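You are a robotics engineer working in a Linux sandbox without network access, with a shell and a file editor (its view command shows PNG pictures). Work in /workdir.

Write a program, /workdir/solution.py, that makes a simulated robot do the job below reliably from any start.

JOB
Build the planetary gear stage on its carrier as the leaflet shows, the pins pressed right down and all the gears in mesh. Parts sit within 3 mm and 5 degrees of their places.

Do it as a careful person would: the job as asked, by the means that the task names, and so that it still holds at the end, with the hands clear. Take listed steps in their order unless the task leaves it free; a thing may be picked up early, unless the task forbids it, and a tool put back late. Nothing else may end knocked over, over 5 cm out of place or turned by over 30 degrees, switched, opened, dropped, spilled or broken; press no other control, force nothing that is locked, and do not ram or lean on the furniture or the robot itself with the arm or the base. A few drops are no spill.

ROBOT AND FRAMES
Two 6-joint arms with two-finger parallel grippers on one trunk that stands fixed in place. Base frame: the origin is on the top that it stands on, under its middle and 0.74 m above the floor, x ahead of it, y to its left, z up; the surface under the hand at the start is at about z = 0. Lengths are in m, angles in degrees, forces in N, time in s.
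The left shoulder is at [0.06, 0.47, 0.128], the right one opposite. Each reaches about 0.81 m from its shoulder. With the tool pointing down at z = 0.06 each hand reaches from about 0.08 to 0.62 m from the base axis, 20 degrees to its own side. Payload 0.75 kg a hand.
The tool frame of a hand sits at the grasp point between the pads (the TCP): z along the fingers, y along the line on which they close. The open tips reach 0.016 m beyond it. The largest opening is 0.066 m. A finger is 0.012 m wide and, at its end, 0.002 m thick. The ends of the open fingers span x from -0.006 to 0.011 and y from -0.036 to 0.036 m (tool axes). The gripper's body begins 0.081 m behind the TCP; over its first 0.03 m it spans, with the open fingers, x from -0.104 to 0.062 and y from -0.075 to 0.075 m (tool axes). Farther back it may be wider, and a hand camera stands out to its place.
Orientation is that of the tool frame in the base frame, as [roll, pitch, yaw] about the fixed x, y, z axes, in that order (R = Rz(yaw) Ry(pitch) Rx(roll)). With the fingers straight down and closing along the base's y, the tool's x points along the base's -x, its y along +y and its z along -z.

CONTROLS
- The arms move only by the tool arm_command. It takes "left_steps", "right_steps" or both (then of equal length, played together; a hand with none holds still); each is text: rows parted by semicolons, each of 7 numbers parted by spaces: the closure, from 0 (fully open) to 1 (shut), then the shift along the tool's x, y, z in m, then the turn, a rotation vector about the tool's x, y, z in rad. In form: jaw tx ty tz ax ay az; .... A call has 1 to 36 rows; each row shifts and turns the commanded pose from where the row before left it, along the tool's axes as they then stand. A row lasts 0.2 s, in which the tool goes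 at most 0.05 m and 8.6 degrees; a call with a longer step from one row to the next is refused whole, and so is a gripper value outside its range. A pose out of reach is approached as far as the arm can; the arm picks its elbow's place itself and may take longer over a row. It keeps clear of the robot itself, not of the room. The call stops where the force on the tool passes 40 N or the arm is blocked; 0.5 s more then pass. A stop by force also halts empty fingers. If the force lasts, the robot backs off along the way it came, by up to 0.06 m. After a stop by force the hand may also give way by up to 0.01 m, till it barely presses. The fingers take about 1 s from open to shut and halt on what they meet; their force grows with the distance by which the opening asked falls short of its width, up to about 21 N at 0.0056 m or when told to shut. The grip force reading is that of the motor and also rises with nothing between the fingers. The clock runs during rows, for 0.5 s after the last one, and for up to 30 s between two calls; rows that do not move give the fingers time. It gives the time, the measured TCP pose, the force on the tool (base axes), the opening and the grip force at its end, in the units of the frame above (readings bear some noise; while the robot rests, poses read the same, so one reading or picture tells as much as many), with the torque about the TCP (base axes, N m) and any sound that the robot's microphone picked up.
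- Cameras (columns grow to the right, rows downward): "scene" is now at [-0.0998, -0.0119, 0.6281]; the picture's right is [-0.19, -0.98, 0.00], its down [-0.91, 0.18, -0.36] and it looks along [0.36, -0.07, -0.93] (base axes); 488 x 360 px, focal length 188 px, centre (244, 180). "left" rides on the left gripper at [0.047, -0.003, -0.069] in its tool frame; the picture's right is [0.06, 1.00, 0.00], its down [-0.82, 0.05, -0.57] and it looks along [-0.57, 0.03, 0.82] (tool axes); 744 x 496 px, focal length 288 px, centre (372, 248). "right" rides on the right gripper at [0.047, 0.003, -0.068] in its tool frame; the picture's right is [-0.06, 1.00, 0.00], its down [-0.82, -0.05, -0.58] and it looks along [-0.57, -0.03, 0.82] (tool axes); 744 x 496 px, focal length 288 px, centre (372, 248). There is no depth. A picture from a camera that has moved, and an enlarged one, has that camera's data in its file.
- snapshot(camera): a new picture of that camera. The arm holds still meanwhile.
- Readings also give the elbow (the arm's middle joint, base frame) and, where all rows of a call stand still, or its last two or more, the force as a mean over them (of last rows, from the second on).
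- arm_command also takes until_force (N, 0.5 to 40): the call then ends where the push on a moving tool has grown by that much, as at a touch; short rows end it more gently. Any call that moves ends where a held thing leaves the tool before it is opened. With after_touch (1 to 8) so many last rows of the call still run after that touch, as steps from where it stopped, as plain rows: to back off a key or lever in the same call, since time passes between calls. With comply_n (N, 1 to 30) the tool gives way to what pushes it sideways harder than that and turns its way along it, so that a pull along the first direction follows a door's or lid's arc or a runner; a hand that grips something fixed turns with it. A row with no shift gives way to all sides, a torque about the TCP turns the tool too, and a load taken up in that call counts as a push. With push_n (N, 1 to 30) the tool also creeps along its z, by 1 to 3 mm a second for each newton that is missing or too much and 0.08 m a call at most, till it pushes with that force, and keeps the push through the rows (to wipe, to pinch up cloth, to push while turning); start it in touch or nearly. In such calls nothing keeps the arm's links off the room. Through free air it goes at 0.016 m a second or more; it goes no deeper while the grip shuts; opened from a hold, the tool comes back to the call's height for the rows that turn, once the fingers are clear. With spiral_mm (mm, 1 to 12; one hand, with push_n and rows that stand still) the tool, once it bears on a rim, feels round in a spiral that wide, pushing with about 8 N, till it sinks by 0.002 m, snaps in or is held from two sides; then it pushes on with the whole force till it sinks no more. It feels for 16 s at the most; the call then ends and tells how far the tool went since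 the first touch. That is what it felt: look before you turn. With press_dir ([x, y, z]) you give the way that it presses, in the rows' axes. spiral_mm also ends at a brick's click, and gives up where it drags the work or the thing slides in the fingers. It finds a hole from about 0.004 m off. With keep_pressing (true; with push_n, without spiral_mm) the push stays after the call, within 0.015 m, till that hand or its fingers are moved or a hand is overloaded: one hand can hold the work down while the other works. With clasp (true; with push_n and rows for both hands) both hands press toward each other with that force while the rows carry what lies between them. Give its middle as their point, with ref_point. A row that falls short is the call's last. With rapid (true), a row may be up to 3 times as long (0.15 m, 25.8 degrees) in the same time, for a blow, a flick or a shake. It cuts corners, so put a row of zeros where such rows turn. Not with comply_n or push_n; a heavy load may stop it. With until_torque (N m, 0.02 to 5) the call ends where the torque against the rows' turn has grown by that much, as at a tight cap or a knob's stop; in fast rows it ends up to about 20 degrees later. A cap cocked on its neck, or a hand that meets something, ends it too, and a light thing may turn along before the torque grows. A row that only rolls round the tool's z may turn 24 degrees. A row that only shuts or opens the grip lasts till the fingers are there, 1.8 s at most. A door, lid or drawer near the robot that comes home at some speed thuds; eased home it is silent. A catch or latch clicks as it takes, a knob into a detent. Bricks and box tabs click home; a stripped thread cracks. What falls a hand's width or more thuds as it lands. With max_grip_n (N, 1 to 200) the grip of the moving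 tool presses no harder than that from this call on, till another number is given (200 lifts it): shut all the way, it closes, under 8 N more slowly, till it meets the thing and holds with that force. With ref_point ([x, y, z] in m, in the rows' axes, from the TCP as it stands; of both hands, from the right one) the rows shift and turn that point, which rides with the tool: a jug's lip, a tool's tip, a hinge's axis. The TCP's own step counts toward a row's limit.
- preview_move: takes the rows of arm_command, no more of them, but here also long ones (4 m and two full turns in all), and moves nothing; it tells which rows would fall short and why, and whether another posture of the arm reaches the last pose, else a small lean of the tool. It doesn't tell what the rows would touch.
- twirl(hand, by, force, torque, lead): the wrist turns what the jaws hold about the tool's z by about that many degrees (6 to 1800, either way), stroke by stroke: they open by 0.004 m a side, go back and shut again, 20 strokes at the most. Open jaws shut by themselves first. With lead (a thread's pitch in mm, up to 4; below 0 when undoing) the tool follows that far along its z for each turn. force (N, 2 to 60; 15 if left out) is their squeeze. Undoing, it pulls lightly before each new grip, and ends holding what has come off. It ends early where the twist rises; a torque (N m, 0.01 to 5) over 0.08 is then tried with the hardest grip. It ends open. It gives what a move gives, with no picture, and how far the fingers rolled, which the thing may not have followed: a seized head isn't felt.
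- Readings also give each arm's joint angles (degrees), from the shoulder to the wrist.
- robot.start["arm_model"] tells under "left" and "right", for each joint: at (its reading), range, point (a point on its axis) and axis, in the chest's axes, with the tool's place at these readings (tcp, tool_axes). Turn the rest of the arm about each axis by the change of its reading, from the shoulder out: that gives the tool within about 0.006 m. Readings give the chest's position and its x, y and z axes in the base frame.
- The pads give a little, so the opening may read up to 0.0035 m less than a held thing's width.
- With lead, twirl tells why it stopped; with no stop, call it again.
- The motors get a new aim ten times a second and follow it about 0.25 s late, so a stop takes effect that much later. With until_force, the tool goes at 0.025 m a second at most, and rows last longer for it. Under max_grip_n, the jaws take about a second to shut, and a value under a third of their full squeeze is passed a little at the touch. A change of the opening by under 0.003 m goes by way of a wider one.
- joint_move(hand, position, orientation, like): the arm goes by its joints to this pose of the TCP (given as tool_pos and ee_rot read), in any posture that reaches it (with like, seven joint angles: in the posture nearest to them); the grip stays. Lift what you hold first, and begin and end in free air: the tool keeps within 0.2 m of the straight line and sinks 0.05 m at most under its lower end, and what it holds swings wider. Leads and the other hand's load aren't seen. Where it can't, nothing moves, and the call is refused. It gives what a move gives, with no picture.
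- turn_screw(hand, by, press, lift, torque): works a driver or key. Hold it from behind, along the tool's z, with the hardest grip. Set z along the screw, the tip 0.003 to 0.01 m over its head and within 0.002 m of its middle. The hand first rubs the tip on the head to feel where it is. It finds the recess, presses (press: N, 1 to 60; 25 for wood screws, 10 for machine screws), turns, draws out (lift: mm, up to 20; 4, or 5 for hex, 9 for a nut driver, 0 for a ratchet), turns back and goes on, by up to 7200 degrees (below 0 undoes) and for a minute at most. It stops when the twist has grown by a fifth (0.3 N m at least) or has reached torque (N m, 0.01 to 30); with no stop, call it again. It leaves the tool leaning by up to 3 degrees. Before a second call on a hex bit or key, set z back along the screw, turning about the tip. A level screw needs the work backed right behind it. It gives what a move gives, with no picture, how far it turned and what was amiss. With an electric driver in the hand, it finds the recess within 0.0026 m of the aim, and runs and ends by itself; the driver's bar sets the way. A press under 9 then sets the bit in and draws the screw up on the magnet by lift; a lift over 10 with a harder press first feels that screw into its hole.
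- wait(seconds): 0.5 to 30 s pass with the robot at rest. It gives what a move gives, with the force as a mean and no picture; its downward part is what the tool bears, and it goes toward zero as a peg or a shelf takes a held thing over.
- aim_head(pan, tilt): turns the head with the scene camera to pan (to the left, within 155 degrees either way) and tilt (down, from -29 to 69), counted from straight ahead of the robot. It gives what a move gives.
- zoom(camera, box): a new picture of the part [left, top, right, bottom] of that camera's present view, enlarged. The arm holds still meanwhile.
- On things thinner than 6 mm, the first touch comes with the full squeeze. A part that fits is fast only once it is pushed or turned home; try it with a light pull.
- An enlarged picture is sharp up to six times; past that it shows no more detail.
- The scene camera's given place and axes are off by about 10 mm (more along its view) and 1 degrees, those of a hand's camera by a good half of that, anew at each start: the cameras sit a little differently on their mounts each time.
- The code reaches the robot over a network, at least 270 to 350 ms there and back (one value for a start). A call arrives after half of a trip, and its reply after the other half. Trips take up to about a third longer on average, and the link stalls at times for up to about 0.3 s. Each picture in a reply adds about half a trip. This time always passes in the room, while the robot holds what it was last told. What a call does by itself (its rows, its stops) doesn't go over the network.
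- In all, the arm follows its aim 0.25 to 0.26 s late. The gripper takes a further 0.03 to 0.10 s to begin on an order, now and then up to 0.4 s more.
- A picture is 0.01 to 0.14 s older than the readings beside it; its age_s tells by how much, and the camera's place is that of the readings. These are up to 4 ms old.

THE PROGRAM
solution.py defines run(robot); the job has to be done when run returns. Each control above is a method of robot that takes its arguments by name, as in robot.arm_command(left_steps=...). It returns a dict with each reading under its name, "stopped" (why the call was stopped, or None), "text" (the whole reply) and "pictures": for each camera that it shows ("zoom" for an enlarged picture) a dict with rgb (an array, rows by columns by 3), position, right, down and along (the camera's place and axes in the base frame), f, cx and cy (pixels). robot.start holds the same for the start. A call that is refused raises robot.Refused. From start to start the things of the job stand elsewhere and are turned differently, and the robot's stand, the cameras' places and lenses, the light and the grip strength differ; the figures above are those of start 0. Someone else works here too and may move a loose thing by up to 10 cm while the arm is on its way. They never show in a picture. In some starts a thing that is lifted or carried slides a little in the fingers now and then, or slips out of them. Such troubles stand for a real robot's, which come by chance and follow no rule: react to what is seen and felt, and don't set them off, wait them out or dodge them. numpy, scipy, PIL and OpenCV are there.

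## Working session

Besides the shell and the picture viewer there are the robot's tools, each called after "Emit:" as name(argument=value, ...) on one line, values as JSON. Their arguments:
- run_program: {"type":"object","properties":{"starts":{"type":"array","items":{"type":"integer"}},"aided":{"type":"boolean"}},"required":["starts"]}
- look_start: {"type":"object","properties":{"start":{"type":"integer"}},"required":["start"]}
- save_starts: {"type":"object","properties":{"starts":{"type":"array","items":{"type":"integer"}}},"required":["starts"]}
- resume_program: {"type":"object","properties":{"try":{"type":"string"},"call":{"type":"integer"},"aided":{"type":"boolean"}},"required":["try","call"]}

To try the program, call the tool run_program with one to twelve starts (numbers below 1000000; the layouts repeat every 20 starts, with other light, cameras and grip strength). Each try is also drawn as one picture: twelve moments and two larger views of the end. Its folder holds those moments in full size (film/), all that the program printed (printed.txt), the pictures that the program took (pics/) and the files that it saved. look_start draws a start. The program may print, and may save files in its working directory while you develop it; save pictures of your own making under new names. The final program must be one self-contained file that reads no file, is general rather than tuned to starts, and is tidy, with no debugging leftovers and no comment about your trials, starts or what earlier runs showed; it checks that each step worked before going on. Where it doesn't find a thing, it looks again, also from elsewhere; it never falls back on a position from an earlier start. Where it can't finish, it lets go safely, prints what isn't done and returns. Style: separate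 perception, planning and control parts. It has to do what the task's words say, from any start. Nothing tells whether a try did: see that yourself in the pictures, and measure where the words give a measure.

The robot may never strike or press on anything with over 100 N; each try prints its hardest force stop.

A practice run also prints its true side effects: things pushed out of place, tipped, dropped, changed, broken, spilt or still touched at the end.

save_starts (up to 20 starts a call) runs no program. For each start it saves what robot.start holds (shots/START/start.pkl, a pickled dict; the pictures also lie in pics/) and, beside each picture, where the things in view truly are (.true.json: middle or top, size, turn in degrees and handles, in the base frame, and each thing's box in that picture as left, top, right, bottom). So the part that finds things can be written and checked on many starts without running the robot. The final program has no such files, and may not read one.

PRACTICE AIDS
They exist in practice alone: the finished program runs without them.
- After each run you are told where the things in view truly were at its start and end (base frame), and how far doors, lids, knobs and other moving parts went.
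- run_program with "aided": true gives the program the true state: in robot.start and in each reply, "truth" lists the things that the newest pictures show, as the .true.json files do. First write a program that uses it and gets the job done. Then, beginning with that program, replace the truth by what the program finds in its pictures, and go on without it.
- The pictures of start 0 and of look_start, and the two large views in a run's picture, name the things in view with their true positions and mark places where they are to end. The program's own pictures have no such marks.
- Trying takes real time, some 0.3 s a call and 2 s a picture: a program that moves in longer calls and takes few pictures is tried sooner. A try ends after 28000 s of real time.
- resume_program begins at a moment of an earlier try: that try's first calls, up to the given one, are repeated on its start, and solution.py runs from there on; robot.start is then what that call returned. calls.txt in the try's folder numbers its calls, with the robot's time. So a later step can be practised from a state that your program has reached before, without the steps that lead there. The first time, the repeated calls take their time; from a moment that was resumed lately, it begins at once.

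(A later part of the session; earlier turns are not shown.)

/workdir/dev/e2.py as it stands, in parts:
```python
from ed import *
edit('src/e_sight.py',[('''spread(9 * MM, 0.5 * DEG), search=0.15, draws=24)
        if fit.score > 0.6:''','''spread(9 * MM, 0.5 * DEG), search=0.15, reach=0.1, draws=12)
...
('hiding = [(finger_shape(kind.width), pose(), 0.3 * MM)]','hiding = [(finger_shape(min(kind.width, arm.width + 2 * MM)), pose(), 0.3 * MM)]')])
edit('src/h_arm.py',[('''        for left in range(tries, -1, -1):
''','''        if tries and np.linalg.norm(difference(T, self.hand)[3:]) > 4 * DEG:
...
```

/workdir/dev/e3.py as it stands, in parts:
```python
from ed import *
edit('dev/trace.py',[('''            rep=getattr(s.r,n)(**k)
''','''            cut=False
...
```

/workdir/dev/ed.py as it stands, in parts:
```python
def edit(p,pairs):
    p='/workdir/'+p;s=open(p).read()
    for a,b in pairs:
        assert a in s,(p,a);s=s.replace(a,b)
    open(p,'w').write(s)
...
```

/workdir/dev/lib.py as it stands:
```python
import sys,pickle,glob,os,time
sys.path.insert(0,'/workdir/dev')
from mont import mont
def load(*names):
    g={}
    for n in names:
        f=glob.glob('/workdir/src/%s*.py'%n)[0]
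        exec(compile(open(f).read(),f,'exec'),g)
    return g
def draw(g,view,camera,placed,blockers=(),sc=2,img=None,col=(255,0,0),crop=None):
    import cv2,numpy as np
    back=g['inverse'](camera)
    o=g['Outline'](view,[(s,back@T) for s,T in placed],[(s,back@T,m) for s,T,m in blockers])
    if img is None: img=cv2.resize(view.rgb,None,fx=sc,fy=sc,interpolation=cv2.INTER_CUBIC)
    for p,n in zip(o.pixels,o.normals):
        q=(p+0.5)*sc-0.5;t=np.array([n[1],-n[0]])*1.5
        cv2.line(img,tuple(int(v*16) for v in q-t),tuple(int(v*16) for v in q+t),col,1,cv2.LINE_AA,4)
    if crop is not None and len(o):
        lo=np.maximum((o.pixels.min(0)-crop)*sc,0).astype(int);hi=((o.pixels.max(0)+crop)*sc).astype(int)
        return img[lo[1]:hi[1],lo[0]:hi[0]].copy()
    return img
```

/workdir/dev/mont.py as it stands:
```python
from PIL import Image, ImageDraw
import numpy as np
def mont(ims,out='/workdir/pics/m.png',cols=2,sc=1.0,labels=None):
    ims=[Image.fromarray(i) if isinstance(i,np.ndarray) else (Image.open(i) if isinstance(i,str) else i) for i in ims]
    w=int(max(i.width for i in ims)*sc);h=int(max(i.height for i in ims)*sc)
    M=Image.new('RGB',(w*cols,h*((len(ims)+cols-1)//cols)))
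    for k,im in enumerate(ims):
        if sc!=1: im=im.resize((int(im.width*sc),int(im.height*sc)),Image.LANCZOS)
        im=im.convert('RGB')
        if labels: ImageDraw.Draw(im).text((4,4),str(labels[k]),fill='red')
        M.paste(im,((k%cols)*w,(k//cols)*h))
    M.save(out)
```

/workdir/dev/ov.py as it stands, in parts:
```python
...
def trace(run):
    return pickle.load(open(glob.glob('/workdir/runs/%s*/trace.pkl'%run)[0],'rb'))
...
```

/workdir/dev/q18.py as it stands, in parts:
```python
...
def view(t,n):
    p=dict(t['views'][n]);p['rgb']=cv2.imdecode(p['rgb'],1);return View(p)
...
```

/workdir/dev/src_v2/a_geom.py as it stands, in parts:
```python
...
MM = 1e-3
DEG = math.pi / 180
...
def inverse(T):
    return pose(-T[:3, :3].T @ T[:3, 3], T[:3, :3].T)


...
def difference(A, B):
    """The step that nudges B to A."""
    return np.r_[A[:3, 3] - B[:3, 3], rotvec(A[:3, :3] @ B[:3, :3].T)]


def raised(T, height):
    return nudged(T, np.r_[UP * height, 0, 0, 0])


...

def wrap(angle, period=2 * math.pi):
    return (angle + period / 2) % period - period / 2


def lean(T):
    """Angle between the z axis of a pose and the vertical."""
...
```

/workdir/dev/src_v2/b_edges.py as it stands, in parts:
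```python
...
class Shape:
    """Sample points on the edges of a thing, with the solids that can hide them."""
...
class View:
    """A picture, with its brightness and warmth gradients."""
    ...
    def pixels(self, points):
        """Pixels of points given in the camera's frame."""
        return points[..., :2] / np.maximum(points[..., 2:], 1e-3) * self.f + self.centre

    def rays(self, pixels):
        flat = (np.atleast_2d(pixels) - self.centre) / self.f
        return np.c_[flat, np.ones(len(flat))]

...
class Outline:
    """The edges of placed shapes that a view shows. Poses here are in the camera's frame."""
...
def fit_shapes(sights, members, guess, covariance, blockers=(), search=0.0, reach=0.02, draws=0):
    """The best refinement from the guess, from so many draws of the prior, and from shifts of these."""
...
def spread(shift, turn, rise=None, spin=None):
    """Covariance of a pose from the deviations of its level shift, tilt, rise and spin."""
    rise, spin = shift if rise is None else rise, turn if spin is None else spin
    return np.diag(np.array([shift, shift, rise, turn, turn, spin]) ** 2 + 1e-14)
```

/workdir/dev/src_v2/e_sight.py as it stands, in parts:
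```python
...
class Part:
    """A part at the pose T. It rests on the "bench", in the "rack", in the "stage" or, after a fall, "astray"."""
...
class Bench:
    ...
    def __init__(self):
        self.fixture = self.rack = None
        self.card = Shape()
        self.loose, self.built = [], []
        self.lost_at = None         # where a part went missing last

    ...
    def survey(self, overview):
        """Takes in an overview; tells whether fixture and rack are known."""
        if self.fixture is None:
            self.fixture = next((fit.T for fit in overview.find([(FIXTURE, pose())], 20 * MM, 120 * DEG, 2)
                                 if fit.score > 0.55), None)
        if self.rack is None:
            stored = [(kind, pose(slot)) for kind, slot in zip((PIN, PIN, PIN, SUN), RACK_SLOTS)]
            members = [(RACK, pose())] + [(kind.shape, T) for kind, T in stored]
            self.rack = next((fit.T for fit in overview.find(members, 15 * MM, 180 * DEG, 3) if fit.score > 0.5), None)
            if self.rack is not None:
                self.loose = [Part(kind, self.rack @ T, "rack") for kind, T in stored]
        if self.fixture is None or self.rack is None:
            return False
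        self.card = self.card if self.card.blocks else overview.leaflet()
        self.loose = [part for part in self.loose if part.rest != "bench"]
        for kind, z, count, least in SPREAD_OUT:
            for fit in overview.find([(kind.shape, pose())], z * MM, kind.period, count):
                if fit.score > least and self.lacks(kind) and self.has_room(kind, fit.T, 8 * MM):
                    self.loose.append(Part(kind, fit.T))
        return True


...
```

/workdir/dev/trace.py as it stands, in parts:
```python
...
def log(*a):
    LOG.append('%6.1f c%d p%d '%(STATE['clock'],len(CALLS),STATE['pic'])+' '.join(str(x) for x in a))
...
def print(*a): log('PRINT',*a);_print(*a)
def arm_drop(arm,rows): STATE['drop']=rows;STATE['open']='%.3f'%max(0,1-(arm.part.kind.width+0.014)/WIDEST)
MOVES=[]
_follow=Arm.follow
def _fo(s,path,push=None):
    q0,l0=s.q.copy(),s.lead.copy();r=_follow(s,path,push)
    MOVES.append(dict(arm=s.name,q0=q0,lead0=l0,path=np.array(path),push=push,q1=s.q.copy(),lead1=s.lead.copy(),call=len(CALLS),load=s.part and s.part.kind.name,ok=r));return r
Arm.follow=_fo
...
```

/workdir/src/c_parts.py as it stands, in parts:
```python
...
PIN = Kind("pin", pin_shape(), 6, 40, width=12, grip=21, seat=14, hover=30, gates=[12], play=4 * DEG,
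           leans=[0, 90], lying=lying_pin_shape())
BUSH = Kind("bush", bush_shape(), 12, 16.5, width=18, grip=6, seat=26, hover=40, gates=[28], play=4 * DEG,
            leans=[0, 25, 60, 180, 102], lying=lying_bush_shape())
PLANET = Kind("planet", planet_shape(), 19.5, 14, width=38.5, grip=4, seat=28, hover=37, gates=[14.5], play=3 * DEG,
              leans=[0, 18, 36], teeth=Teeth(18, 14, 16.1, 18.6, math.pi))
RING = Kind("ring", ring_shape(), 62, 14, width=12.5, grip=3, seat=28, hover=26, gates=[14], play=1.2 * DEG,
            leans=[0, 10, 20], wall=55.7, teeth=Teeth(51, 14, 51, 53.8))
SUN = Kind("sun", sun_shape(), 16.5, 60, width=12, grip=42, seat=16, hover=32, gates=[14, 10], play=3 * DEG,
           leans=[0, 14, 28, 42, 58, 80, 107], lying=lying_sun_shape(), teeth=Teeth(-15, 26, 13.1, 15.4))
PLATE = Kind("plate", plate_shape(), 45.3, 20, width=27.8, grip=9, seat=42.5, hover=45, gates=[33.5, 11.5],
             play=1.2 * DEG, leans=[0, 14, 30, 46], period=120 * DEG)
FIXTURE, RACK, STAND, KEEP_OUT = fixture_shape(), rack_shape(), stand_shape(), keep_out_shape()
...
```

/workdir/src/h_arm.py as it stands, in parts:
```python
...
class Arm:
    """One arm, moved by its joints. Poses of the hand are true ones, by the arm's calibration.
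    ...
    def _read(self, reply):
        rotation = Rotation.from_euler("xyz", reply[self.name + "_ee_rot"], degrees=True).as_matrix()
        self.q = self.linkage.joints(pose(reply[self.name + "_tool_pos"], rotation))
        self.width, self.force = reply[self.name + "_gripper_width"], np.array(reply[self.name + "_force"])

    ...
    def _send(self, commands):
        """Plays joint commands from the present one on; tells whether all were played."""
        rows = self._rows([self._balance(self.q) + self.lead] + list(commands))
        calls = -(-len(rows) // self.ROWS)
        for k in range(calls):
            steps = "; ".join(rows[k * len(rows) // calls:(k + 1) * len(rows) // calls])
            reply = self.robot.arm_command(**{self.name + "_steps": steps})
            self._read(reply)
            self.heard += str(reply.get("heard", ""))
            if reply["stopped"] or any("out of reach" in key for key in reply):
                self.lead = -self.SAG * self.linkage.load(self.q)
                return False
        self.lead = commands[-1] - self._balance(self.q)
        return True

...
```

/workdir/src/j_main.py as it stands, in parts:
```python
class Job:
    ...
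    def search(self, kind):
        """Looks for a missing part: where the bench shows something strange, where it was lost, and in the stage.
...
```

```bash
cd /workdir/dev; cat > q35.py <<'EOF'
import re,glob,collections,sys,numpy as np
S=collections.defaultdict(list)
for f in sorted(sum((glob.glob('/workdir/runs/%s_*/log.txt'%r) for r in sys.argv[1:]),[])):
    L=open(f).read().split('\n');pend=[]
    for l in L:
        m=re.search(r'fit#(\d+) v(\d+) (\w+) ([\d.]+) n(\d+)',l)
        if m: pend.append((m[3],float(m[4]),int(m[1])));continue
        w=l.split()[3:4]
        if not w: continue
        w=w[0]
        if pend:
            for k in set(p[0] for p in pend):
                best=max((p for p in pend if p[0]==k),key=lambda p:p[1])
                S[(w,k)].append((best[1],f.split('/')[3][-3:],best[2]))
        pend=[]
for k,v in sorted(S.items()):
    if len(v)>5: v.sort();print(k,len(v),'median %.2f'%v[len(v)//2][0],v[:4])
EOF
python3 q35.py 032; cat > q36.py <<'EOF'
from lib import *
import cv2,numpy as np
g=load('a_','b_','c_','d_','e_');globals().update(g)
SH={k.name:k.shape for k in(PIN,BUSH,PLANET,RING,SUN,PLATE)};SH.update(fixture=FIXTURE,rack=RACK,stand=STAND)
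def un(s):
    if isinstance(s,str): return SH[s]
    x=Shape();x.__dict__.update(s);return x
def view_of(tr,n):
    p=dict(tr['views'][n]);p['rgb']=cv2.imdecode(p['rgb'],1);return View(p)
if __name__=='__main__':
    ims=[];lab=[]
    for a in sys.argv[1:]:
        run,n=a.split(':');tr=pickle.load(open(glob.glob('/workdir/runs/'+run+'/trace.pkl')[0],'rb'));f=tr['fits'][int(n)];v=view_of(tr,f['view'])
        pl=[(un(s),f['T']@T) for s,T in f['members']];bl=[(un(s),T,m) for s,T,m in f['blockers']]
        im=draw(g,v,f['camera'],pl,bl,sc=1,crop=40);raw=draw(g,v,f['camera'],pl,bl,sc=1,crop=40,img=None,col=(255,0,0))
        o=Outline(v,[(s,inverse(f['camera'])@T) for s,T in pl],[(s,inverse(f['camera'])@T,m) for s,T,m in bl]);lo=np.maximum(o.pixels.min(0)-40,0).astype(int);hi=(o.pixels.max(0)+40).astype(int)
        ims+=[v.rgb[lo[1]:hi[1],lo[0]:hi[0]].copy(),im];lab+=[a,'%.2f'%f['score']]
    mont(ims,cols=4,labels=lab,out='/workdir/pics/m.png')
EOF
python3 q36.py 032_start518:416 032_start518:420
```

```text
('_sight_grip', 'bush') 89 median 0.67 [(0.57, '519', 163), (0.58, '505', 202), (0.58, '519', 150), (0.58, '519', 176)]
('_sight_grip', 'pin') 94 median 0.71 [(0.59, '510', 54), (0.61, '502', 41), (0.62, '510', 67), (0.64, '510', 22)]
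('_sight_grip', 'planet') 89 median 0.67 [(0.57, '510', 353), (0.58, '503', 387), (0.58, '510', 342), (0.58, '519', 283)]
('_sight_grip', 'plate') 30 median 0.58 [(0.51, '419', 441), (0.53, '419', 469), (0.54, '419', 455), (0.54, '519', 388)]
('_sight_grip', 'ring') 36 median 0.62 [(0.51, '502', 313), (0.52, '502', 310), (0.52, '502', 336), (0.56, '505', 427)]
('_sight_grip', 'sun') 35 median 0.65 [(0.56, '518', 437), (0.57, '518', 410), (0.57, '518', 451), (0.58, '518', 387)]
('calibrate', 'fixture') 24 median 0.74 [(0.67, '419', 130), (0.67, '500', 117), (0.67, '503', 130), (0.68, '505', 143)]
('inspect', 'bush') 36 median 0.72 [(0.65, '503', 259), (0.66, '505', 216), (0.68, '502', 177), (0.69, '503', 216)]
('inspect', 'fixture') 146 median 0.66 [(0.51, '419', 483), (0.51, '518', 418), (0.52, '505', 588), (0.52, '518', 414)]
('inspect', 'pin') 36 median 0.73 [(0.63, '502', 68), (0.66, '507', 94), (0.66, '510', 140), (0.67, '419', 81)]
('inspect', 'planet') 36 median 0.66 [(0.49, '507', 362), (0.51, '510', 363), (0.54, '500', 312), (0.59, '503', 358)]
('inspect', 'plate') 12 median 0.68 [(0.61, '505', 590), (0.64, '500', 444), (0.64, '502', 415), (0.64, '519', 415)]
('inspect', 'ring') 12 median 0.58 [(0.54, '519', 353), (0.56, '503', 444), (0.57, '507', 418), (0.57, '511', 392)]
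('inspect', 'sun') 14 median 0.76 [(0.32, '518', 416), (0.42, '518', 420), (0.67, '518', 466), (0.7, '510', 439)]
('poise', 'bush') 36 median 0.77 [(0.72, '505', 217), (0.74, '503', 174), (0.74, '503', 217), (0.75, '500', 118)]
('poise', 'fixture') 30 median 0.61 [(0.52, '419', 453), (0.52, '419', 481), (0.53, '419', 467), (0.55, '505', 561)]
('poise', 'pin') 36 median 0.68 [(0.59, '504', 85), (0.59, '507', 38), (0.6, '510', 51), (0.62, '502', 6)]
('poise', 'planet') 37 median 0.73 [(0.67, '510', 248), (0.69, '419', 261), (0.69, '505', 378), (0.7, '419', 347)]
('poise', 'plate') 12 median 0.69 [(0.67, '503', 491), (0.67, '504', 386), (0.67, '509', 386), (0.68, '500', 414)]
('poise', 'rack') 48 median 0.71 [(0.65, '507', 97), (0.66, '502', 341), (0.66, '504', 84), (0.67, '504', 356)]
('poise', 'ring') 12 median 0.64 [(0.57, '505', 407), (0.59, '500', 314), (0.59, '504', 311), (0.6, '511', 337)]
('poise', 'sun') 13 median 0.66 [(0.61, '507', 422), (0.63, '504', 355), (0.65, '500', 383), (0.65, '503', 446)]
('survey', 'stand') 16 median 0.88 [(0.88, '419', 0), (0.88, '500', 0), (0.88, '502', 0), (0.88, '504', 0)]
('tooth_phase', 'fixture') 132 median 0.63 [(0.51, '518', 435), (0.51, '518', 463), (0.52, '518', 449), (0.53, '507', 449)]
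('travel', 'fingers') 24 median 0.90 [(0.81, '511', 127), (0.85, '509', 1), (0.87, '505', 140), (0.88, '500', 114)]
('travel', 'fixture') 48 median 0.74 [(0.66, '500', 116), (0.68, '419', 129), (0.69, '500', 115), (0.69, '503', 128)]
('turn_to_mesh', 'fixture') 211 median 0.67 [(0.54, '500', 132), (0.55, '510', 79), (0.55, '510', 92), (0.56, '500', 146)]
```

View /workdir/pics/m.png

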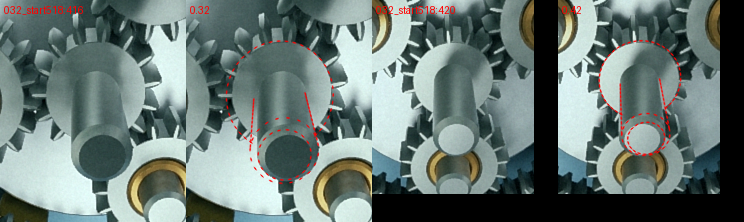

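```bash
cd /workdir/dev; cat > q37.py <<'EOF'
from q36 import *
import re
np.set_printoptions(precision=1,suppress=True,linewidth=220)
for d in sorted(sum((glob.glob('/workdir/runs/%s'%r) for r in sys.argv[1:]),[])):
    if not os.path.exists(d+'/trace.pkl'): continue
    tr=pickle.load(open(d+'/trace.pkl','rb'));L=open(d+'/log.txt').read().split('\n')
    for i,l in enumerate(L):
        if ' inspect ' in l:
            j=i-1
            while re.search(r'fit#(\d+) v\d+ (pin|bush|planet|ring|sun|plate) ',L[j-1]): j-=1
            m=re.search(r'fit#(\d+) v\d+ (\w+)',L[j])
            if not m or m[2]=='fixture': continue
            f=tr['fits'][int(m[1])];v=view_of(tr,f['view']);mem=[(un(s),T) for s,T in f['members']];bl=[(un(s),T,x) for s,T,x in f['blockers']]
            dist=np.linalg.norm((f['camera']-f['guess'])[:3,3]);res=[]
            for h,sh in((0,0.3),(7,0.3),(0,1.5)):
                r=fit_shapes([(v,f['camera'])],mem,raised(f['guess'],h*MM),spread(sh*MM,2*DEG,3*MM,5*DEG if m[2]=='plate' else 0),bl,search=2.5*sh*MM/dist,draws=2)
                res.append((r.score,difference(r.T,f['guess'])))
            odd=res[2][0]>res[0][0]+0.04 or res[1][0]>res[0][0]+0.04 or 'True' not in l or np.linalg.norm(res[2][1][:3])>2*MM
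            if odd: print(d[-12:],m[1],m[2],'True' in l,*['| %.2f %s'%(s,np.r_[e[:3]*1e3,e[3:5]/DEG]) for s,e in res],flush=True)
EOF
(python3 q37.py '032_start4*' '032_start50*' > /tmp/a1.txt & python3 q37.py '032_start51*' '02[4-8]_*' > /tmp/a2.txt; wait; cat /tmp/a1.txt /tmp/a2.txt)
```

```text
024_start100 464 sun True | 0.52 [ 0.3  0.5  0.3 -1.4  0.6] | 0.50 [ 0.3  0.4  0.8 -1.4  0.6] | 0.56 [ 0.5  0.9 -0.8 -1.2  0.4]
024_start106 447 ring True | 0.56 [-0.1 -0.4 -0.9  0.4  0.1] | 0.40 [-0.3 -0.3  2.7 -2.1  3.1] | 0.62 [ 0.1 -1.  -0.9  1.   0.3]
024_start118 293 planet True | 0.61 [-0.3  0.1 -0.7 -0.8 -0.7] | 0.60 [-0.3  0.  -0.6 -0.8 -0.5] | 0.66 [-0.4  0.3 -1.2 -0.2 -0.4]
027_start109 358 planet False | 0.52 [-0.1  0.2 -2.6 -1.2 -0.8] | 0.52 [-0.1  0.4 -1.7 -1.  -0.7] | 0.52 [-0.2  0.7 -1.2  0.4 -0.1]
032_start518 139 pin True | 0.73 [ 0.  -0.1 -0.7  0.  -0.2] | 0.40 [ 0.  -0.2  4.3  0.3  0.3] | 0.73 [-0.2  1.2 -1.9  2.4  0.5]
032_start518 415 sun False | 0.30 [-0.1  0.5  4.4  0.6 -1.3] | 0.33 [-0.1 -0.   8.4 -0.  -0.7] | 0.65 [-0.6  1.8  0.1 -3.7 -0.9]
032_start518 420 sun False | 0.42 [ 0.1  0.4  3.8 -2.  -1.5] | 0.65 [ 0.   0.7  3.3 -3.2 -0.4] | 0.73 [-0.3  1.6  1.  -3.4 -1.1]
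```

```bash
cd /workdir; sed -n '/^class View/,$p' src/b_edges.py; sed -n 1,22p src/b_edges.py; cat src/d_scene.py; python3 dev/build.py; python3 -m pyflakes solution.py 2>&1 | head; python3 - <<'EOF'
import ast,re,collections
s=open('/workdir/solution.py').read();t=ast.parse(s)
names=[n.name for n in ast.walk(t) if isinstance(n,(ast.FunctionDef,ast.ClassDef))]+[x.id for n in t.body if isinstance(n,ast.Assign) for tg in n.targets for x in ast.walk(tg) if isinstance(x,ast.Name)]
print([n for n in names if len(re.findall(r'\b'+n+r'\b',s))<2])
EOF
```

```text
class View:
    """A picture, with its brightness and warmth gradients."""

    def __init__(self, picture):
        self.picture, self.rgb = picture, np.ascontiguousarray(picture["rgb"][:, :, :3])
        self.f = float(picture["f"])
        self.centre = np.array([picture["cx"], picture["cy"]], float) - 0.5
        self.size = np.array(self.rgb.shape[1::-1])
        axes = np.array([picture["right"], picture["down"], picture["along"]], float).T
        self.reported = pose(picture["position"], Rotation.from_matrix(axes).as_matrix())
        level = self.rgb.astype(np.float32) + 20
        self.channels = np.dstack([level.mean(2), 0.7 * np.log(level[..., 0] / level[..., 2])])
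        self._gradients = {}

    def reduced(self, f):
        """The same view at a focal length of no more than f."""
        s = min(f / self.f, 1)
        return View(dict(self.picture, rgb=cv2.resize(self.rgb, None, fx=s, fy=s, interpolation=cv2.INTER_AREA),
                         **{key: self.picture[key] * s for key in ("f", "cx", "cy")}))

    def gradients(self, blur):
        """Gradients scaled to the size of a step; that of brightness is relative to its surroundings."""
        if blur not in self._gradients:
            smooth = cv2.GaussianBlur(self.channels, (0, 0), blur)
            g = np.dstack([cv2.Sobel(smooth, -1, 1, 0), cv2.Sobel(smooth, -1, 0, 1)])
            g[..., ::2] /= cv2.GaussianBlur(self.channels[..., 0], (0, 0), 3 + 2 * blur)[..., None]
            self._gradients[blur] = g * (2.5 * math.hypot(blur, 0.9) / 8)
        return self._gradients[blur]

    def pixels(self, points):
        """Pixels of points given in the camera's frame."""
        return points[..., :2] / np.maximum(points[..., 2:], 1e-3) * self.f + self.centre

    def rays(self, pixels):
        flat = (np.atleast_2d(pixels) - self.centre) / self.f
        return np.c_[flat, np.ones(len(flat))]

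    def contains(self, pixels, margin=3):
        return ((pixels > margin) & (pixels < self.size - 1 - margin)).all(-1)

    def sample(self, image, pixels):
        return cv2.remap(image, pixels.astype(np.float32), None, cv2.INTER_LINEAR)

    def edge_strength(self, pixels, normals, looks, blur):
        """How much the picture at pixels (n x m x 2) looks like the n expected edges."""
        g = self.sample(self.gradients(blur), pixels)
        nx, ny = normals[:, 0, None, None], normals[:, 1, None, None]
        across, along = g[..., :2] * nx + g[..., 2:] * ny, g[..., :2] * ny - g[..., 2:] * nx
        signed = (across * looks[:, None, :]).sum(2)
        strength = np.where(looks.any(1)[:, None], signed, np.linalg.norm(across, axis=2))
        return strength - 0.5 * np.linalg.norm(along, axis=2)


def saturate(strength):
    strength = np.maximum(strength - 0.02, 0)
    return strength / (strength + 0.06)


def highest_peaks(scores, keep):
    """The indices of the highest peaks among the scores of a square grid."""
    grid = scores.reshape(math.isqrt(len(scores)), -1).astype(np.float32)
    peaks = np.flatnonzero(grid >= cv2.dilate(grid, np.ones((5, 5))))
    return peaks[np.argsort(-scores[peaks])[:keep]]


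class Outline:
    """The edges of placed shapes that a view shows. Poses here are in the camera's frame."""

    def __init__(self, view, placed, blockers=()):
        blocks = []
        for shape, T in placed:
            s = shape.seen_from(inverse(T)[:3, 3])
            R = T[:3, :3]
            blocks.append(np.c_[carry(T, s[:, :3]), s[:, 3:6] @ R.T, s[:, 6:9] @ R.T, s[:, 9:]])
        s = np.vstack(blocks)
        s = s[(s[:, 2] > 0.01) & view.contains(view.pixels(s[:, :3]))]
        for shape, T, grow in [(shape, T, -0.3 * MM) for shape, T in placed] + list(blockers):
            back = inverse(T)
            s = s[~shape.hides(carry(back, s[:, :3]), back[:3, 3], grow)]
        self.view, self.points, self.looks, self.weights = view, s[:, :3], s[:, 9:11], s[:, 11]
        self.pixels = view.pixels(self.points)
        tangents = unit(view.pixels(self.points + 1e-5 * s[:, 3:6]) - self.pixels)
        normals = tangents[:, ::-1] * [1, -1]
        outward = ((view.pixels(self.points + 1e-5 * s[:, 6:9]) - self.pixels) * normals).sum(1)
        self.normals = normals * np.where(outward < 0, -1, 1)[:, None]

    def __len__(self):
        return len(self.points)

    def find_edges(self, reach):
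        """Looks across every sample for edges within reach (pixels); keeps the best few."""
        step = max(0.5, reach / 14)
        blur = 0.8 if step < 0.9 else 1.5 if step < 1.8 else 3.0
        s = np.arange(-reach - step, reach + 1.5 * step, step)
        spots = self.pixels[:, None] + s[None, :, None] * self.normals[:, None]
        g = self.view.edge_strength(spots, self.normals, self.looks, blur)
        left, mid, right = g[:, :-2], g[:, 1:-1], g[:, 2:]
        peak = (mid > left) & (mid >= right) & self.view.contains(spots[:, 1:-1], 1)
        offset = s[1:-1] + step * 0.5 * (left - right) / np.minimum(left - 2 * mid + right, -1e-9)
        quality = np.where(peak, saturate(mid), 0)
        best = np.argsort(-quality, axis=1)[:, :4]
        self.offsets, self.quality = np.take_along_axis(offset, best, 1), np.take_along_axis(quality, best, 1)

    def misfit(self, moved, spread):
        """Distance from each moved sample to its likeliest edge, and how much to trust that edge."""
        gap = self.offsets - ((self.view.pixels(moved) - self.pixels) * self.normals).sum(1)[:, None]
        trust = self.quality / (1 + (gap / spread) ** 2) ** 2
        best = trust.argmax(1)[:, None]
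        return np.take_along_axis(gap, best, 1)[:, 0], np.take_along_axis(trust, best, 1)[:, 0]

    def slopes(self, moved):
        """Change of each sample's pixel across its edge with its position."""
        flat = moved[:, :2] / moved[:, 2:]
        return np.c_[self.normals, -(self.normals * flat).sum(1)] * self.view.f / moved[:, 2:]

    def match(self, turns, shifts, blur):
        """How well the outline lies on the picture's edges after each of some rigid motions."""
        use = slice(None, None, 1 + len(self) // 100)
        moved = np.moveaxis(self.points[use] @ np.swapaxes(turns, -1, -2) + shifts[:, None], 0, 1)
        g = self.view.edge_strength(self.view.pixels(moved), self.normals[use], self.looks[use], blur)
        return self.weights[use] @ saturate(g) / self.weights[use].sum()

    def best_shifts(self, reach, keep):
        """The shifts of the whole outline, in pixels, that lay it best on the picture's edges."""
        step = max(1.0, reach / 22)
        blur = 0.8 if step < 1.2 else 1.5 if step < 2.6 else 3.0
        s = np.arange(-reach, reach + step / 2, step)
        shifts = np.stack(np.meshgrid(s, s), -1).reshape(-1, 2)
        use = slice(None, None, 1 + len(self) // 198)
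        g = self.view.edge_strength(self.pixels[use, None] + shifts, self.normals[use], self.looks[use], blur)
        return shifts[highest_peaks(self.weights[use] @ saturate(g), keep)]


class Fit:
    """A fitted pose with its covariance, the share of its edges that were found, and their count."""

    def __init__(self, T, covariance=None, score=0.0, count=0):
        self.T, self.covariance, self.score, self.count = T, covariance, score, count


def outline_in(view, camera, members, T, blockers):
    back = inverse(camera)
    return Outline(view, [(shape, back @ T @ P) for shape, P in members],
                   [(shape, back @ P, grow) for shape, P, grow in blockers])


def refine(sights, members, start, guess, covariance, blockers, reaches):
    """Moves a rigid group of shapes from start onto the edges in sights, which are (view, camera pose).

    members are (shape, pose in the group); guess and covariance are the prior on the group's pose;
    blockers are (shape, pose, margin) of things that only hide; reaches are angles at the camera.
    """
    prior = np.linalg.inv(covariance)
    T = start
    for reach in reaches:
        outlines = [(outline_in(view, camera, members, T, blockers), camera) for view, camera in sights]
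        if min(len(o) for o, _ in outlines) < 10:
            return Fit(guess, covariance)
        for o, _ in outlines:
            o.find_edges(max(reach * o.view.f, 2.5))
        undo = inverse(T)
        for share in (0.7, 0.5, 0.35, 0.25, 0.25):
            information, pull = prior.copy(), prior @ difference(guess, T)
            for o, camera in outlines:
                width = max(share * reach * o.view.f, 0.8)
                moved = carry(inverse(camera) @ T @ undo @ camera, o.points)
                gap, trust = o.misfit(moved, width)
                slope = o.slopes(moved) @ camera[:3, :3].T
                rows = np.c_[slope, np.cross(carry(camera, moved) - T[:3, 3], slope)]
                weighted = rows.T * (trust * o.weights / width ** 2)
                information += weighted @ rows
                pull += weighted @ gap
            T = nudged(T, np.linalg.solve(information, pull))
    scores = []
    for o, camera in outlines:
        trust = o.misfit(carry(inverse(camera) @ T @ undo @ camera, o.points), max(2.0, o.view.f / 300))[1]
        scores.append(np.average(trust, weights=o.weights))
    return Fit(T, np.linalg.inv(information), min(scores), min(o.weights.sum() for o, _ in outlines))


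def shifted_starts(view, camera, members, start, covariance, blockers, search, keep):
    """Poses near start whose outlines, shifted across the view by up to search, match it best."""
    outline = outline_in(view, camera, members, start, blockers)
    if len(outline) < 10:
        return []
    slope = outline.slopes(outline.points) @ camera[:3, :3].T
    rows = np.c_[slope, np.cross(carry(camera, outline.points) - start[:3, 3], slope)]
    gain = np.linalg.solve(np.linalg.inv(covariance) + rows.T @ rows / 100, rows.T / 100)
    return [nudged(start, gain @ (outline.normals @ shift)) for shift in outline.best_shifts(search * view.f, keep)]


def shake(sights, members, T, blockers):
    """The pose near T that matches the sights best among ever closer random ones, and how well it does."""
    rng = np.random.default_rng(0)
    outlines = [(outline_in(view, camera, members, T, blockers), inverse(camera)) for view, camera in sights]
    if min(len(outline) for outline, _ in outlines) < TELLING:
        return T, 0.0
    along = unit(T[:3, 3] - sights[0][1][:3, 3])
    best = np.zeros(6)
    for size, blur in ((1, 1.5), (0.6, 1.5), (0.3, 0.8)):
        steps = rng.standard_normal((250, 6)) * np.repeat([1.2 * MM, 4 * DEG], 3)
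        steps[:, :3] += np.outer(rng.standard_normal(250), 4 * MM * along)
        steps = np.vstack([best, best + size * steps])
        turns = Rotation.from_rotvec(steps[:, 3:]).as_matrix()
        scores = 0
        for outline, back in outlines:
            seen, middle = back[:3, :3] @ turns @ back[:3, :3].T, carry(back, T[:3, 3])
            scores += outline.match(seen, middle - seen @ middle + steps[:, :3] @ back[:3, :3].T, blur)
        best = steps[scores.argmax()]
    return nudged(T, best), scores.max() / len(sights)


def fit_shapes(sights, members, guess, covariance, blockers=(), search=0.0, reach=0.02, draws=0):
    """The best refinement from the guess, from so many draws of the prior, and from shifts of these."""
    reaches = [r for r in (reach, reach / 2, reach / 4) if r > 0.006] + [0.005, 0.004]
    steps = np.random.default_rng(0).standard_normal((draws // 2, 6)) @ np.linalg.cholesky(covariance).T
    starts = [guess] + [nudged(guess, sign * step) for step in steps for sign in (1, -1)]
    if search:
        starts = [guess] + [T for start in starts for T in shifted_starts(
            *sights[0], members, start, covariance, blockers, search, 2 if draws else 4)]
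    fits = [refine(sights, members, start, guess, covariance, blockers, reaches) for start in starts]
    most = max(max(fit.count for fit in fits), 1)
    return max(fits, key=lambda fit: fit.score * math.sqrt(fit.count / most))


def spread(shift, turn, rise=None, spin=None):
    """Covariance of a pose from the deviations of its level shift, tilt, rise and spin."""
    rise, spin = shift if rise is None else rise, turn if spin is None else spin
    return np.diag(np.array([shift, shift, rise, turn, turn, spin]) ** 2 + 1e-14)


# ======================================================================================
# Perception: edge models and their fit to pictures
# ======================================================================================

# What an edge looks like when crossed outward: the change of (brightness, warmth).
ANY, DARKER, LIGHTER, BLUER = (0, 0), (-1, 0), (1, 0), (0, -1)
TELLING = 45        # so many samples have to be in view to tell a part from clutter


class Shape:
    """Sample points on the edges of a thing, with the solids that can hide them."""

    def __init__(self, enough=0.42):
        self.enough = enough                # the score from which a fit counts
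        self.samples = np.zeros((0, 12))    # point, tangent, outward direction, look, weight
        self.barrels = []                   # round walls, whose outline depends on the view
        self.tubes, self.holes = [], []
        self.blocks = []                    # convex solids, as the planes that bound them

    def add(self, points, tangents, outward, look, weight):


# ======================================================================================
# Perception: finding things in the head camera's view of the bench
# ======================================================================================

BENCH_AREA = np.array([[-0.18, -0.54], [0.43, 0.54]])
ARMS_BACK = -0.07           # behind this x lie the arms' clamps and leads


def stitch(pictures):
    """One picture from enlarged parts of the same view."""
    f = min(p["f"] for p in pictures)
    low = np.min([np.array([-p["cx"], -p["cy"]]) / p["f"] for p in pictures], 0)
    high = np.max([(np.array(p["rgb"].shape[1::-1]) - [p["cx"], p["cy"]]) / p["f"] for p in pictures], 0)
    (width, height), (cx, cy) = ((high - low) * f).astype(int), -low * f
    rgb = np.empty((height, width, 3), np.uint8)
    rgb[:] = np.median(np.vstack([p["rgb"][::8, ::8, :3].reshape(-1, 3) for p in pictures]), 0)
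    for p in pictures:
        s = f / p["f"]
        placing = np.array([[s, 0, cx - 0.5 - s * (p["cx"] - 0.5)], [0, s, cy - 0.5 - s * (p["cy"] - 0.5)]])
        cv2.warpAffine(np.ascontiguousarray(p["rgb"][:, :, :3]), placing, (width, height), rgb,
                       cv2.INTER_LINEAR, cv2.BORDER_TRANSPARENT)
    return dict(pictures[0], rgb=rgb, f=f, cx=cx, cy=cy)


class Overview:
    """A view of the whole bench. Things are sought by their plan and confirmed by their edges."""

    CELL = 2 * MM

    def __init__(self, view):
        eye = pose(view.reported[:3, 3])
        stand = fit_shapes([(view, view.reported)], [(STAND, inverse(eye))], eye, spread(12 * MM, 1.2 * DEG, 16 * MM),
                           search=0.09, reach=0.03, draws=8)
        self.view, self.camera, self.score = view, eye @ inverse(stand.T) @ view.reported, stand.score
        self.grid = np.stack(np.meshgrid(*[np.arange(a, b, self.CELL) for a, b in BENCH_AREA.T], indexing="ij"), -1)
        smooth = cv2.GaussianBlur(view.channels, (0, 0), 1.0)
        smooth[..., 0] = np.log(smooth[..., 0])
        self.lighter, self.warmer = np.moveaxis(smooth - self.bare_bench(smooth), 2, 0)
        self.foreign = np.clip(np.maximum((self.warmer - 0.02) / 0.06, (-0.3 - self.lighter) / 0.3), 0, 1)

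    def bare_bench(self, image):
        """What the image would be with nothing on the bench."""
        middle = self.plan(image, 0)[50:-50, 90:-90]
        coarse = cv2.resize(image, None, fx=0.1, fy=0.1, interpolation=cv2.INTER_AREA)
        usual = np.median(middle, (0, 1))
        coarse[(np.abs(coarse - usual) > [0.4, 0.13]).any(2)] = usual
        return cv2.resize(median_filter(coarse, (15, 15, 1)), image.shape[1::-1])

    def plan(self, image, z):
        """The image as seen from above, for things at the height z."""
        points = np.dstack([self.grid, np.full(self.grid.shape[:2], z)])
        return self.view.sample(image.astype(np.float32), self.view.pixels(carry(inverse(self.camera), points)))

    def likely_places(self, shape, z, yaws, count):
        """Poses at which the shape's section at z lies on something foreign, with bare bench around it."""
        plan = self.plan(self.foreign, z)
        s = np.arange(-50, 51) * self.CELL
        cells = np.stack(np.meshgrid(s, s, [z], indexing="ij"), -1).reshape(-1, 3)
        scores = []
        for yaw in yaws:
            gap = shape.distance(cells @ about_z(yaw)).reshape(len(s), -1)
            inside, around = gap < 0, (gap > 2 * MM) & (gap < 8 * MM)
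            kernel = inside / inside.sum() - 0.7 * around / around.sum()
            scores.append(cv2.filter2D(plan, -1, kernel.astype(np.float32)))
        best = np.max(scores, 0)
        peaks = np.argwhere((best >= cv2.dilate(best, np.ones((11, 11)))) & (best > 0.3))
        peaks = sorted(map(tuple, peaks), key=lambda cell: -best[cell])[:count]
        return [upright(*self.grid[cell], 0, yaws[np.argmax([score[cell] for score in scores])]) for cell in peaks]

    def find(self, members, z, period, count):
        """Fits of a group whose first shape's section at z repeats after the turn period; the best first."""
        yaws = np.arange(0, period, 4 * DEG) if period else [0.0]
        turns = np.arange(0, 6.28, period) if period else [0.0]
        fits = []
        for T in self.likely_places(members[0][0], z, yaws, count):
            guesses = [T @ upright(0, 0, 0, turn) for turn in turns]
            prior = spread(4 * MM, 0.5 * DEG, 2 * MM, 4 * DEG if period else 0)
            fit = max((fit_shapes([(self.view, self.camera)], members, guess, prior, search=0.015, reach=0.008)
                       for guess in guesses), key=lambda fit: fit.score)
            fits.append(Fit(self.on_bench(fit.T, z), fit.covariance, fit.score, fit.count))
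        return sorted(fits, key=lambda fit: -fit.score)

    def on_bench(self, T, z):
        """The upright pose on the bench that looks like T."""
        eye, seen = self.camera[:3, 3], carry(T, UP * z)
        x, y, _ = eye + (seen - eye) * (eye[2] - z) / (eye[2] - seen[2])
        return upright(x, y, 0, bearing(T[:3, 0]))

    def strange_spots(self, things):
        """The middles of the warm patches that the placed things don't account for; the largest first."""
        z, eye = 14 * MM, self.camera[:3, 3]
        strange = (self.plan(self.warmer, z) > 0.05) & (self.grid[..., 0] > ARMS_BACK)
        for shape, T in things + [(STAND, pose())]:
            back, cells = inverse(T), np.c_[self.grid[strange], np.full(strange.sum(), z)]
            ends = cells if shape is FIXTURE else eye + (cells - eye) * eye[2] / (eye[2] - z)
            strange[strange] = ~shape.hides(carry(back, ends), carry(back, eye), 4 * MM)
        strange = cv2.morphologyEx(strange.astype(np.uint8), cv2.MORPH_OPEN, np.ones((3, 3)))
        count, labels = cv2.connectedComponents(strange)
        patches = sorted((self.grid[labels == k] for k in range(1, count)), key=len, reverse=True)
        return [np.r_[patch.mean(0), 0] for patch in patches if np.ptp(patch, axis=0).max() < 0.15]

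    def leaflet(self):
        """A solid around the printed tent card: the large, light patches with much detail on them."""
        light = self.plan((self.warmer > 0.06) & (self.lighter > -0.16), 0) > 0.5
        detail = self.plan(np.linalg.norm(self.view.gradients(0.8)[..., ::2], axis=2) > 0.15, 0)
        card = Shape()
        for contour in cv2.findContours(light.astype(np.uint8), cv2.RETR_EXTERNAL, cv2.CHAIN_APPROX_SIMPLE)[0]:
            hull = cv2.convexHull(contour)[:, 0]
            inside = cv2.erode(cv2.fillConvexPoly(np.zeros(light.shape, np.uint8), hull, 1), np.ones((5, 5))) > 0
            foot = self.grid[hull[:, 1], hull[:, 0]]
            at_border = (np.abs(foot[:, 0, None] - BENCH_AREA[:, 0]) < 0.02).any()
            if at_border and np.ptp(foot[:, 1]) > 0.1 and inside.any() and detail[inside].mean() > 0.06:
                away = np.array([np.sign(foot[:, 0].mean()), 0])
                section = ((0, 0), (0.09, 0.27), (0.2, 0))
                card.block([(*(corner + back * away), z) for corner in foot for back, z in section])
        return card
python3.13: No module named pyflakes
['wrap', 'rays', '__len__']
```

```bash
cd /workdir/dev; grep -n "\.score" ../src/*.py | grep -i "overview\|self.score"; grep -n "\.force\b" ../src/*.py; cat > /tmp/e.py <<'EOF'
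from ed import *
edit('src/a_geom.py',[('''def wrap(angle, period=2 * math.pi):
    return (angle + period / 2) % period - period / 2


''','')])
edit('src/b_edges.py',[('''    def rays(self, pixels):
        flat = (np.atleast_2d(pixels) - self.centre) / self.f
        return np.c_[flat, np.ones(len(flat))]

''','')])
edit('src/d_scene.py',[('self.view, self.camera, self.score = view, eye @ inverse(stand.T) @ view.reported, stand.score','self.view, self.camera = view, eye @ inverse(stand.T) @ view.reported')])
edit('src/e_sight.py',[('"""Takes in an overview; tells whether fixture and rack are known."""','"""Takes in an overview: first fixture and rack, and once they are known, what lies on the bench."""'),
('''            return False
        self.card =''','''            return
        self.card ='''),('''                    self.loose.append(Part(kind, fit.T))
        return True
''','''                    self.loose.append(Part(kind, fit.T))
''')])
edit('src/h_arm.py',[('''self.width, self.force = reply[self.name + "_gripper_width"], np.array(reply[self.name + "_force"])''','''self.width = reply[self.name + "_gripper_width"]''')])
edit('dev/trace.py',[("MOVES=[]\n","MOVES=[]\n_rd=Arm._read\ndef _read(s,r): _rd(s,r);s.force=np.array(r[s.name+'_force'])\nArm._read=_read\n")])
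EOF
PYTHONPATH=. python3 /tmp/e.py; cd ..; python3 dev/build.py; python3 -c "import ast;ast.parse(open('solution.py').read())"; awk 'length>120' solution.py; grep -n "wrap(\|rays(" solution.py; cp solution.py dev/solution_v3.py; rm -rf dev/src_v3; cp -r src dev/src_v3
```

```text
../src/b_edges.py:251:        self.T, self.covariance, self.score, self.count = T, covariance, score, count
../src/d_scene.py:36:        self.view, self.camera, self.score = view, eye @ inverse(stand.T) @ view.reported, stand.score
../src/e_sight.py:67:            self.rack = next((fit.T for fit in overview.find(members, 15 * MM, 180 * DEG, 3) if fit.score > 0.5), None)
../src/h_arm.py:41:        self.width, self.force = reply[self.name + "_gripper_width"], np.array(reply[self.name + "_force"])
```

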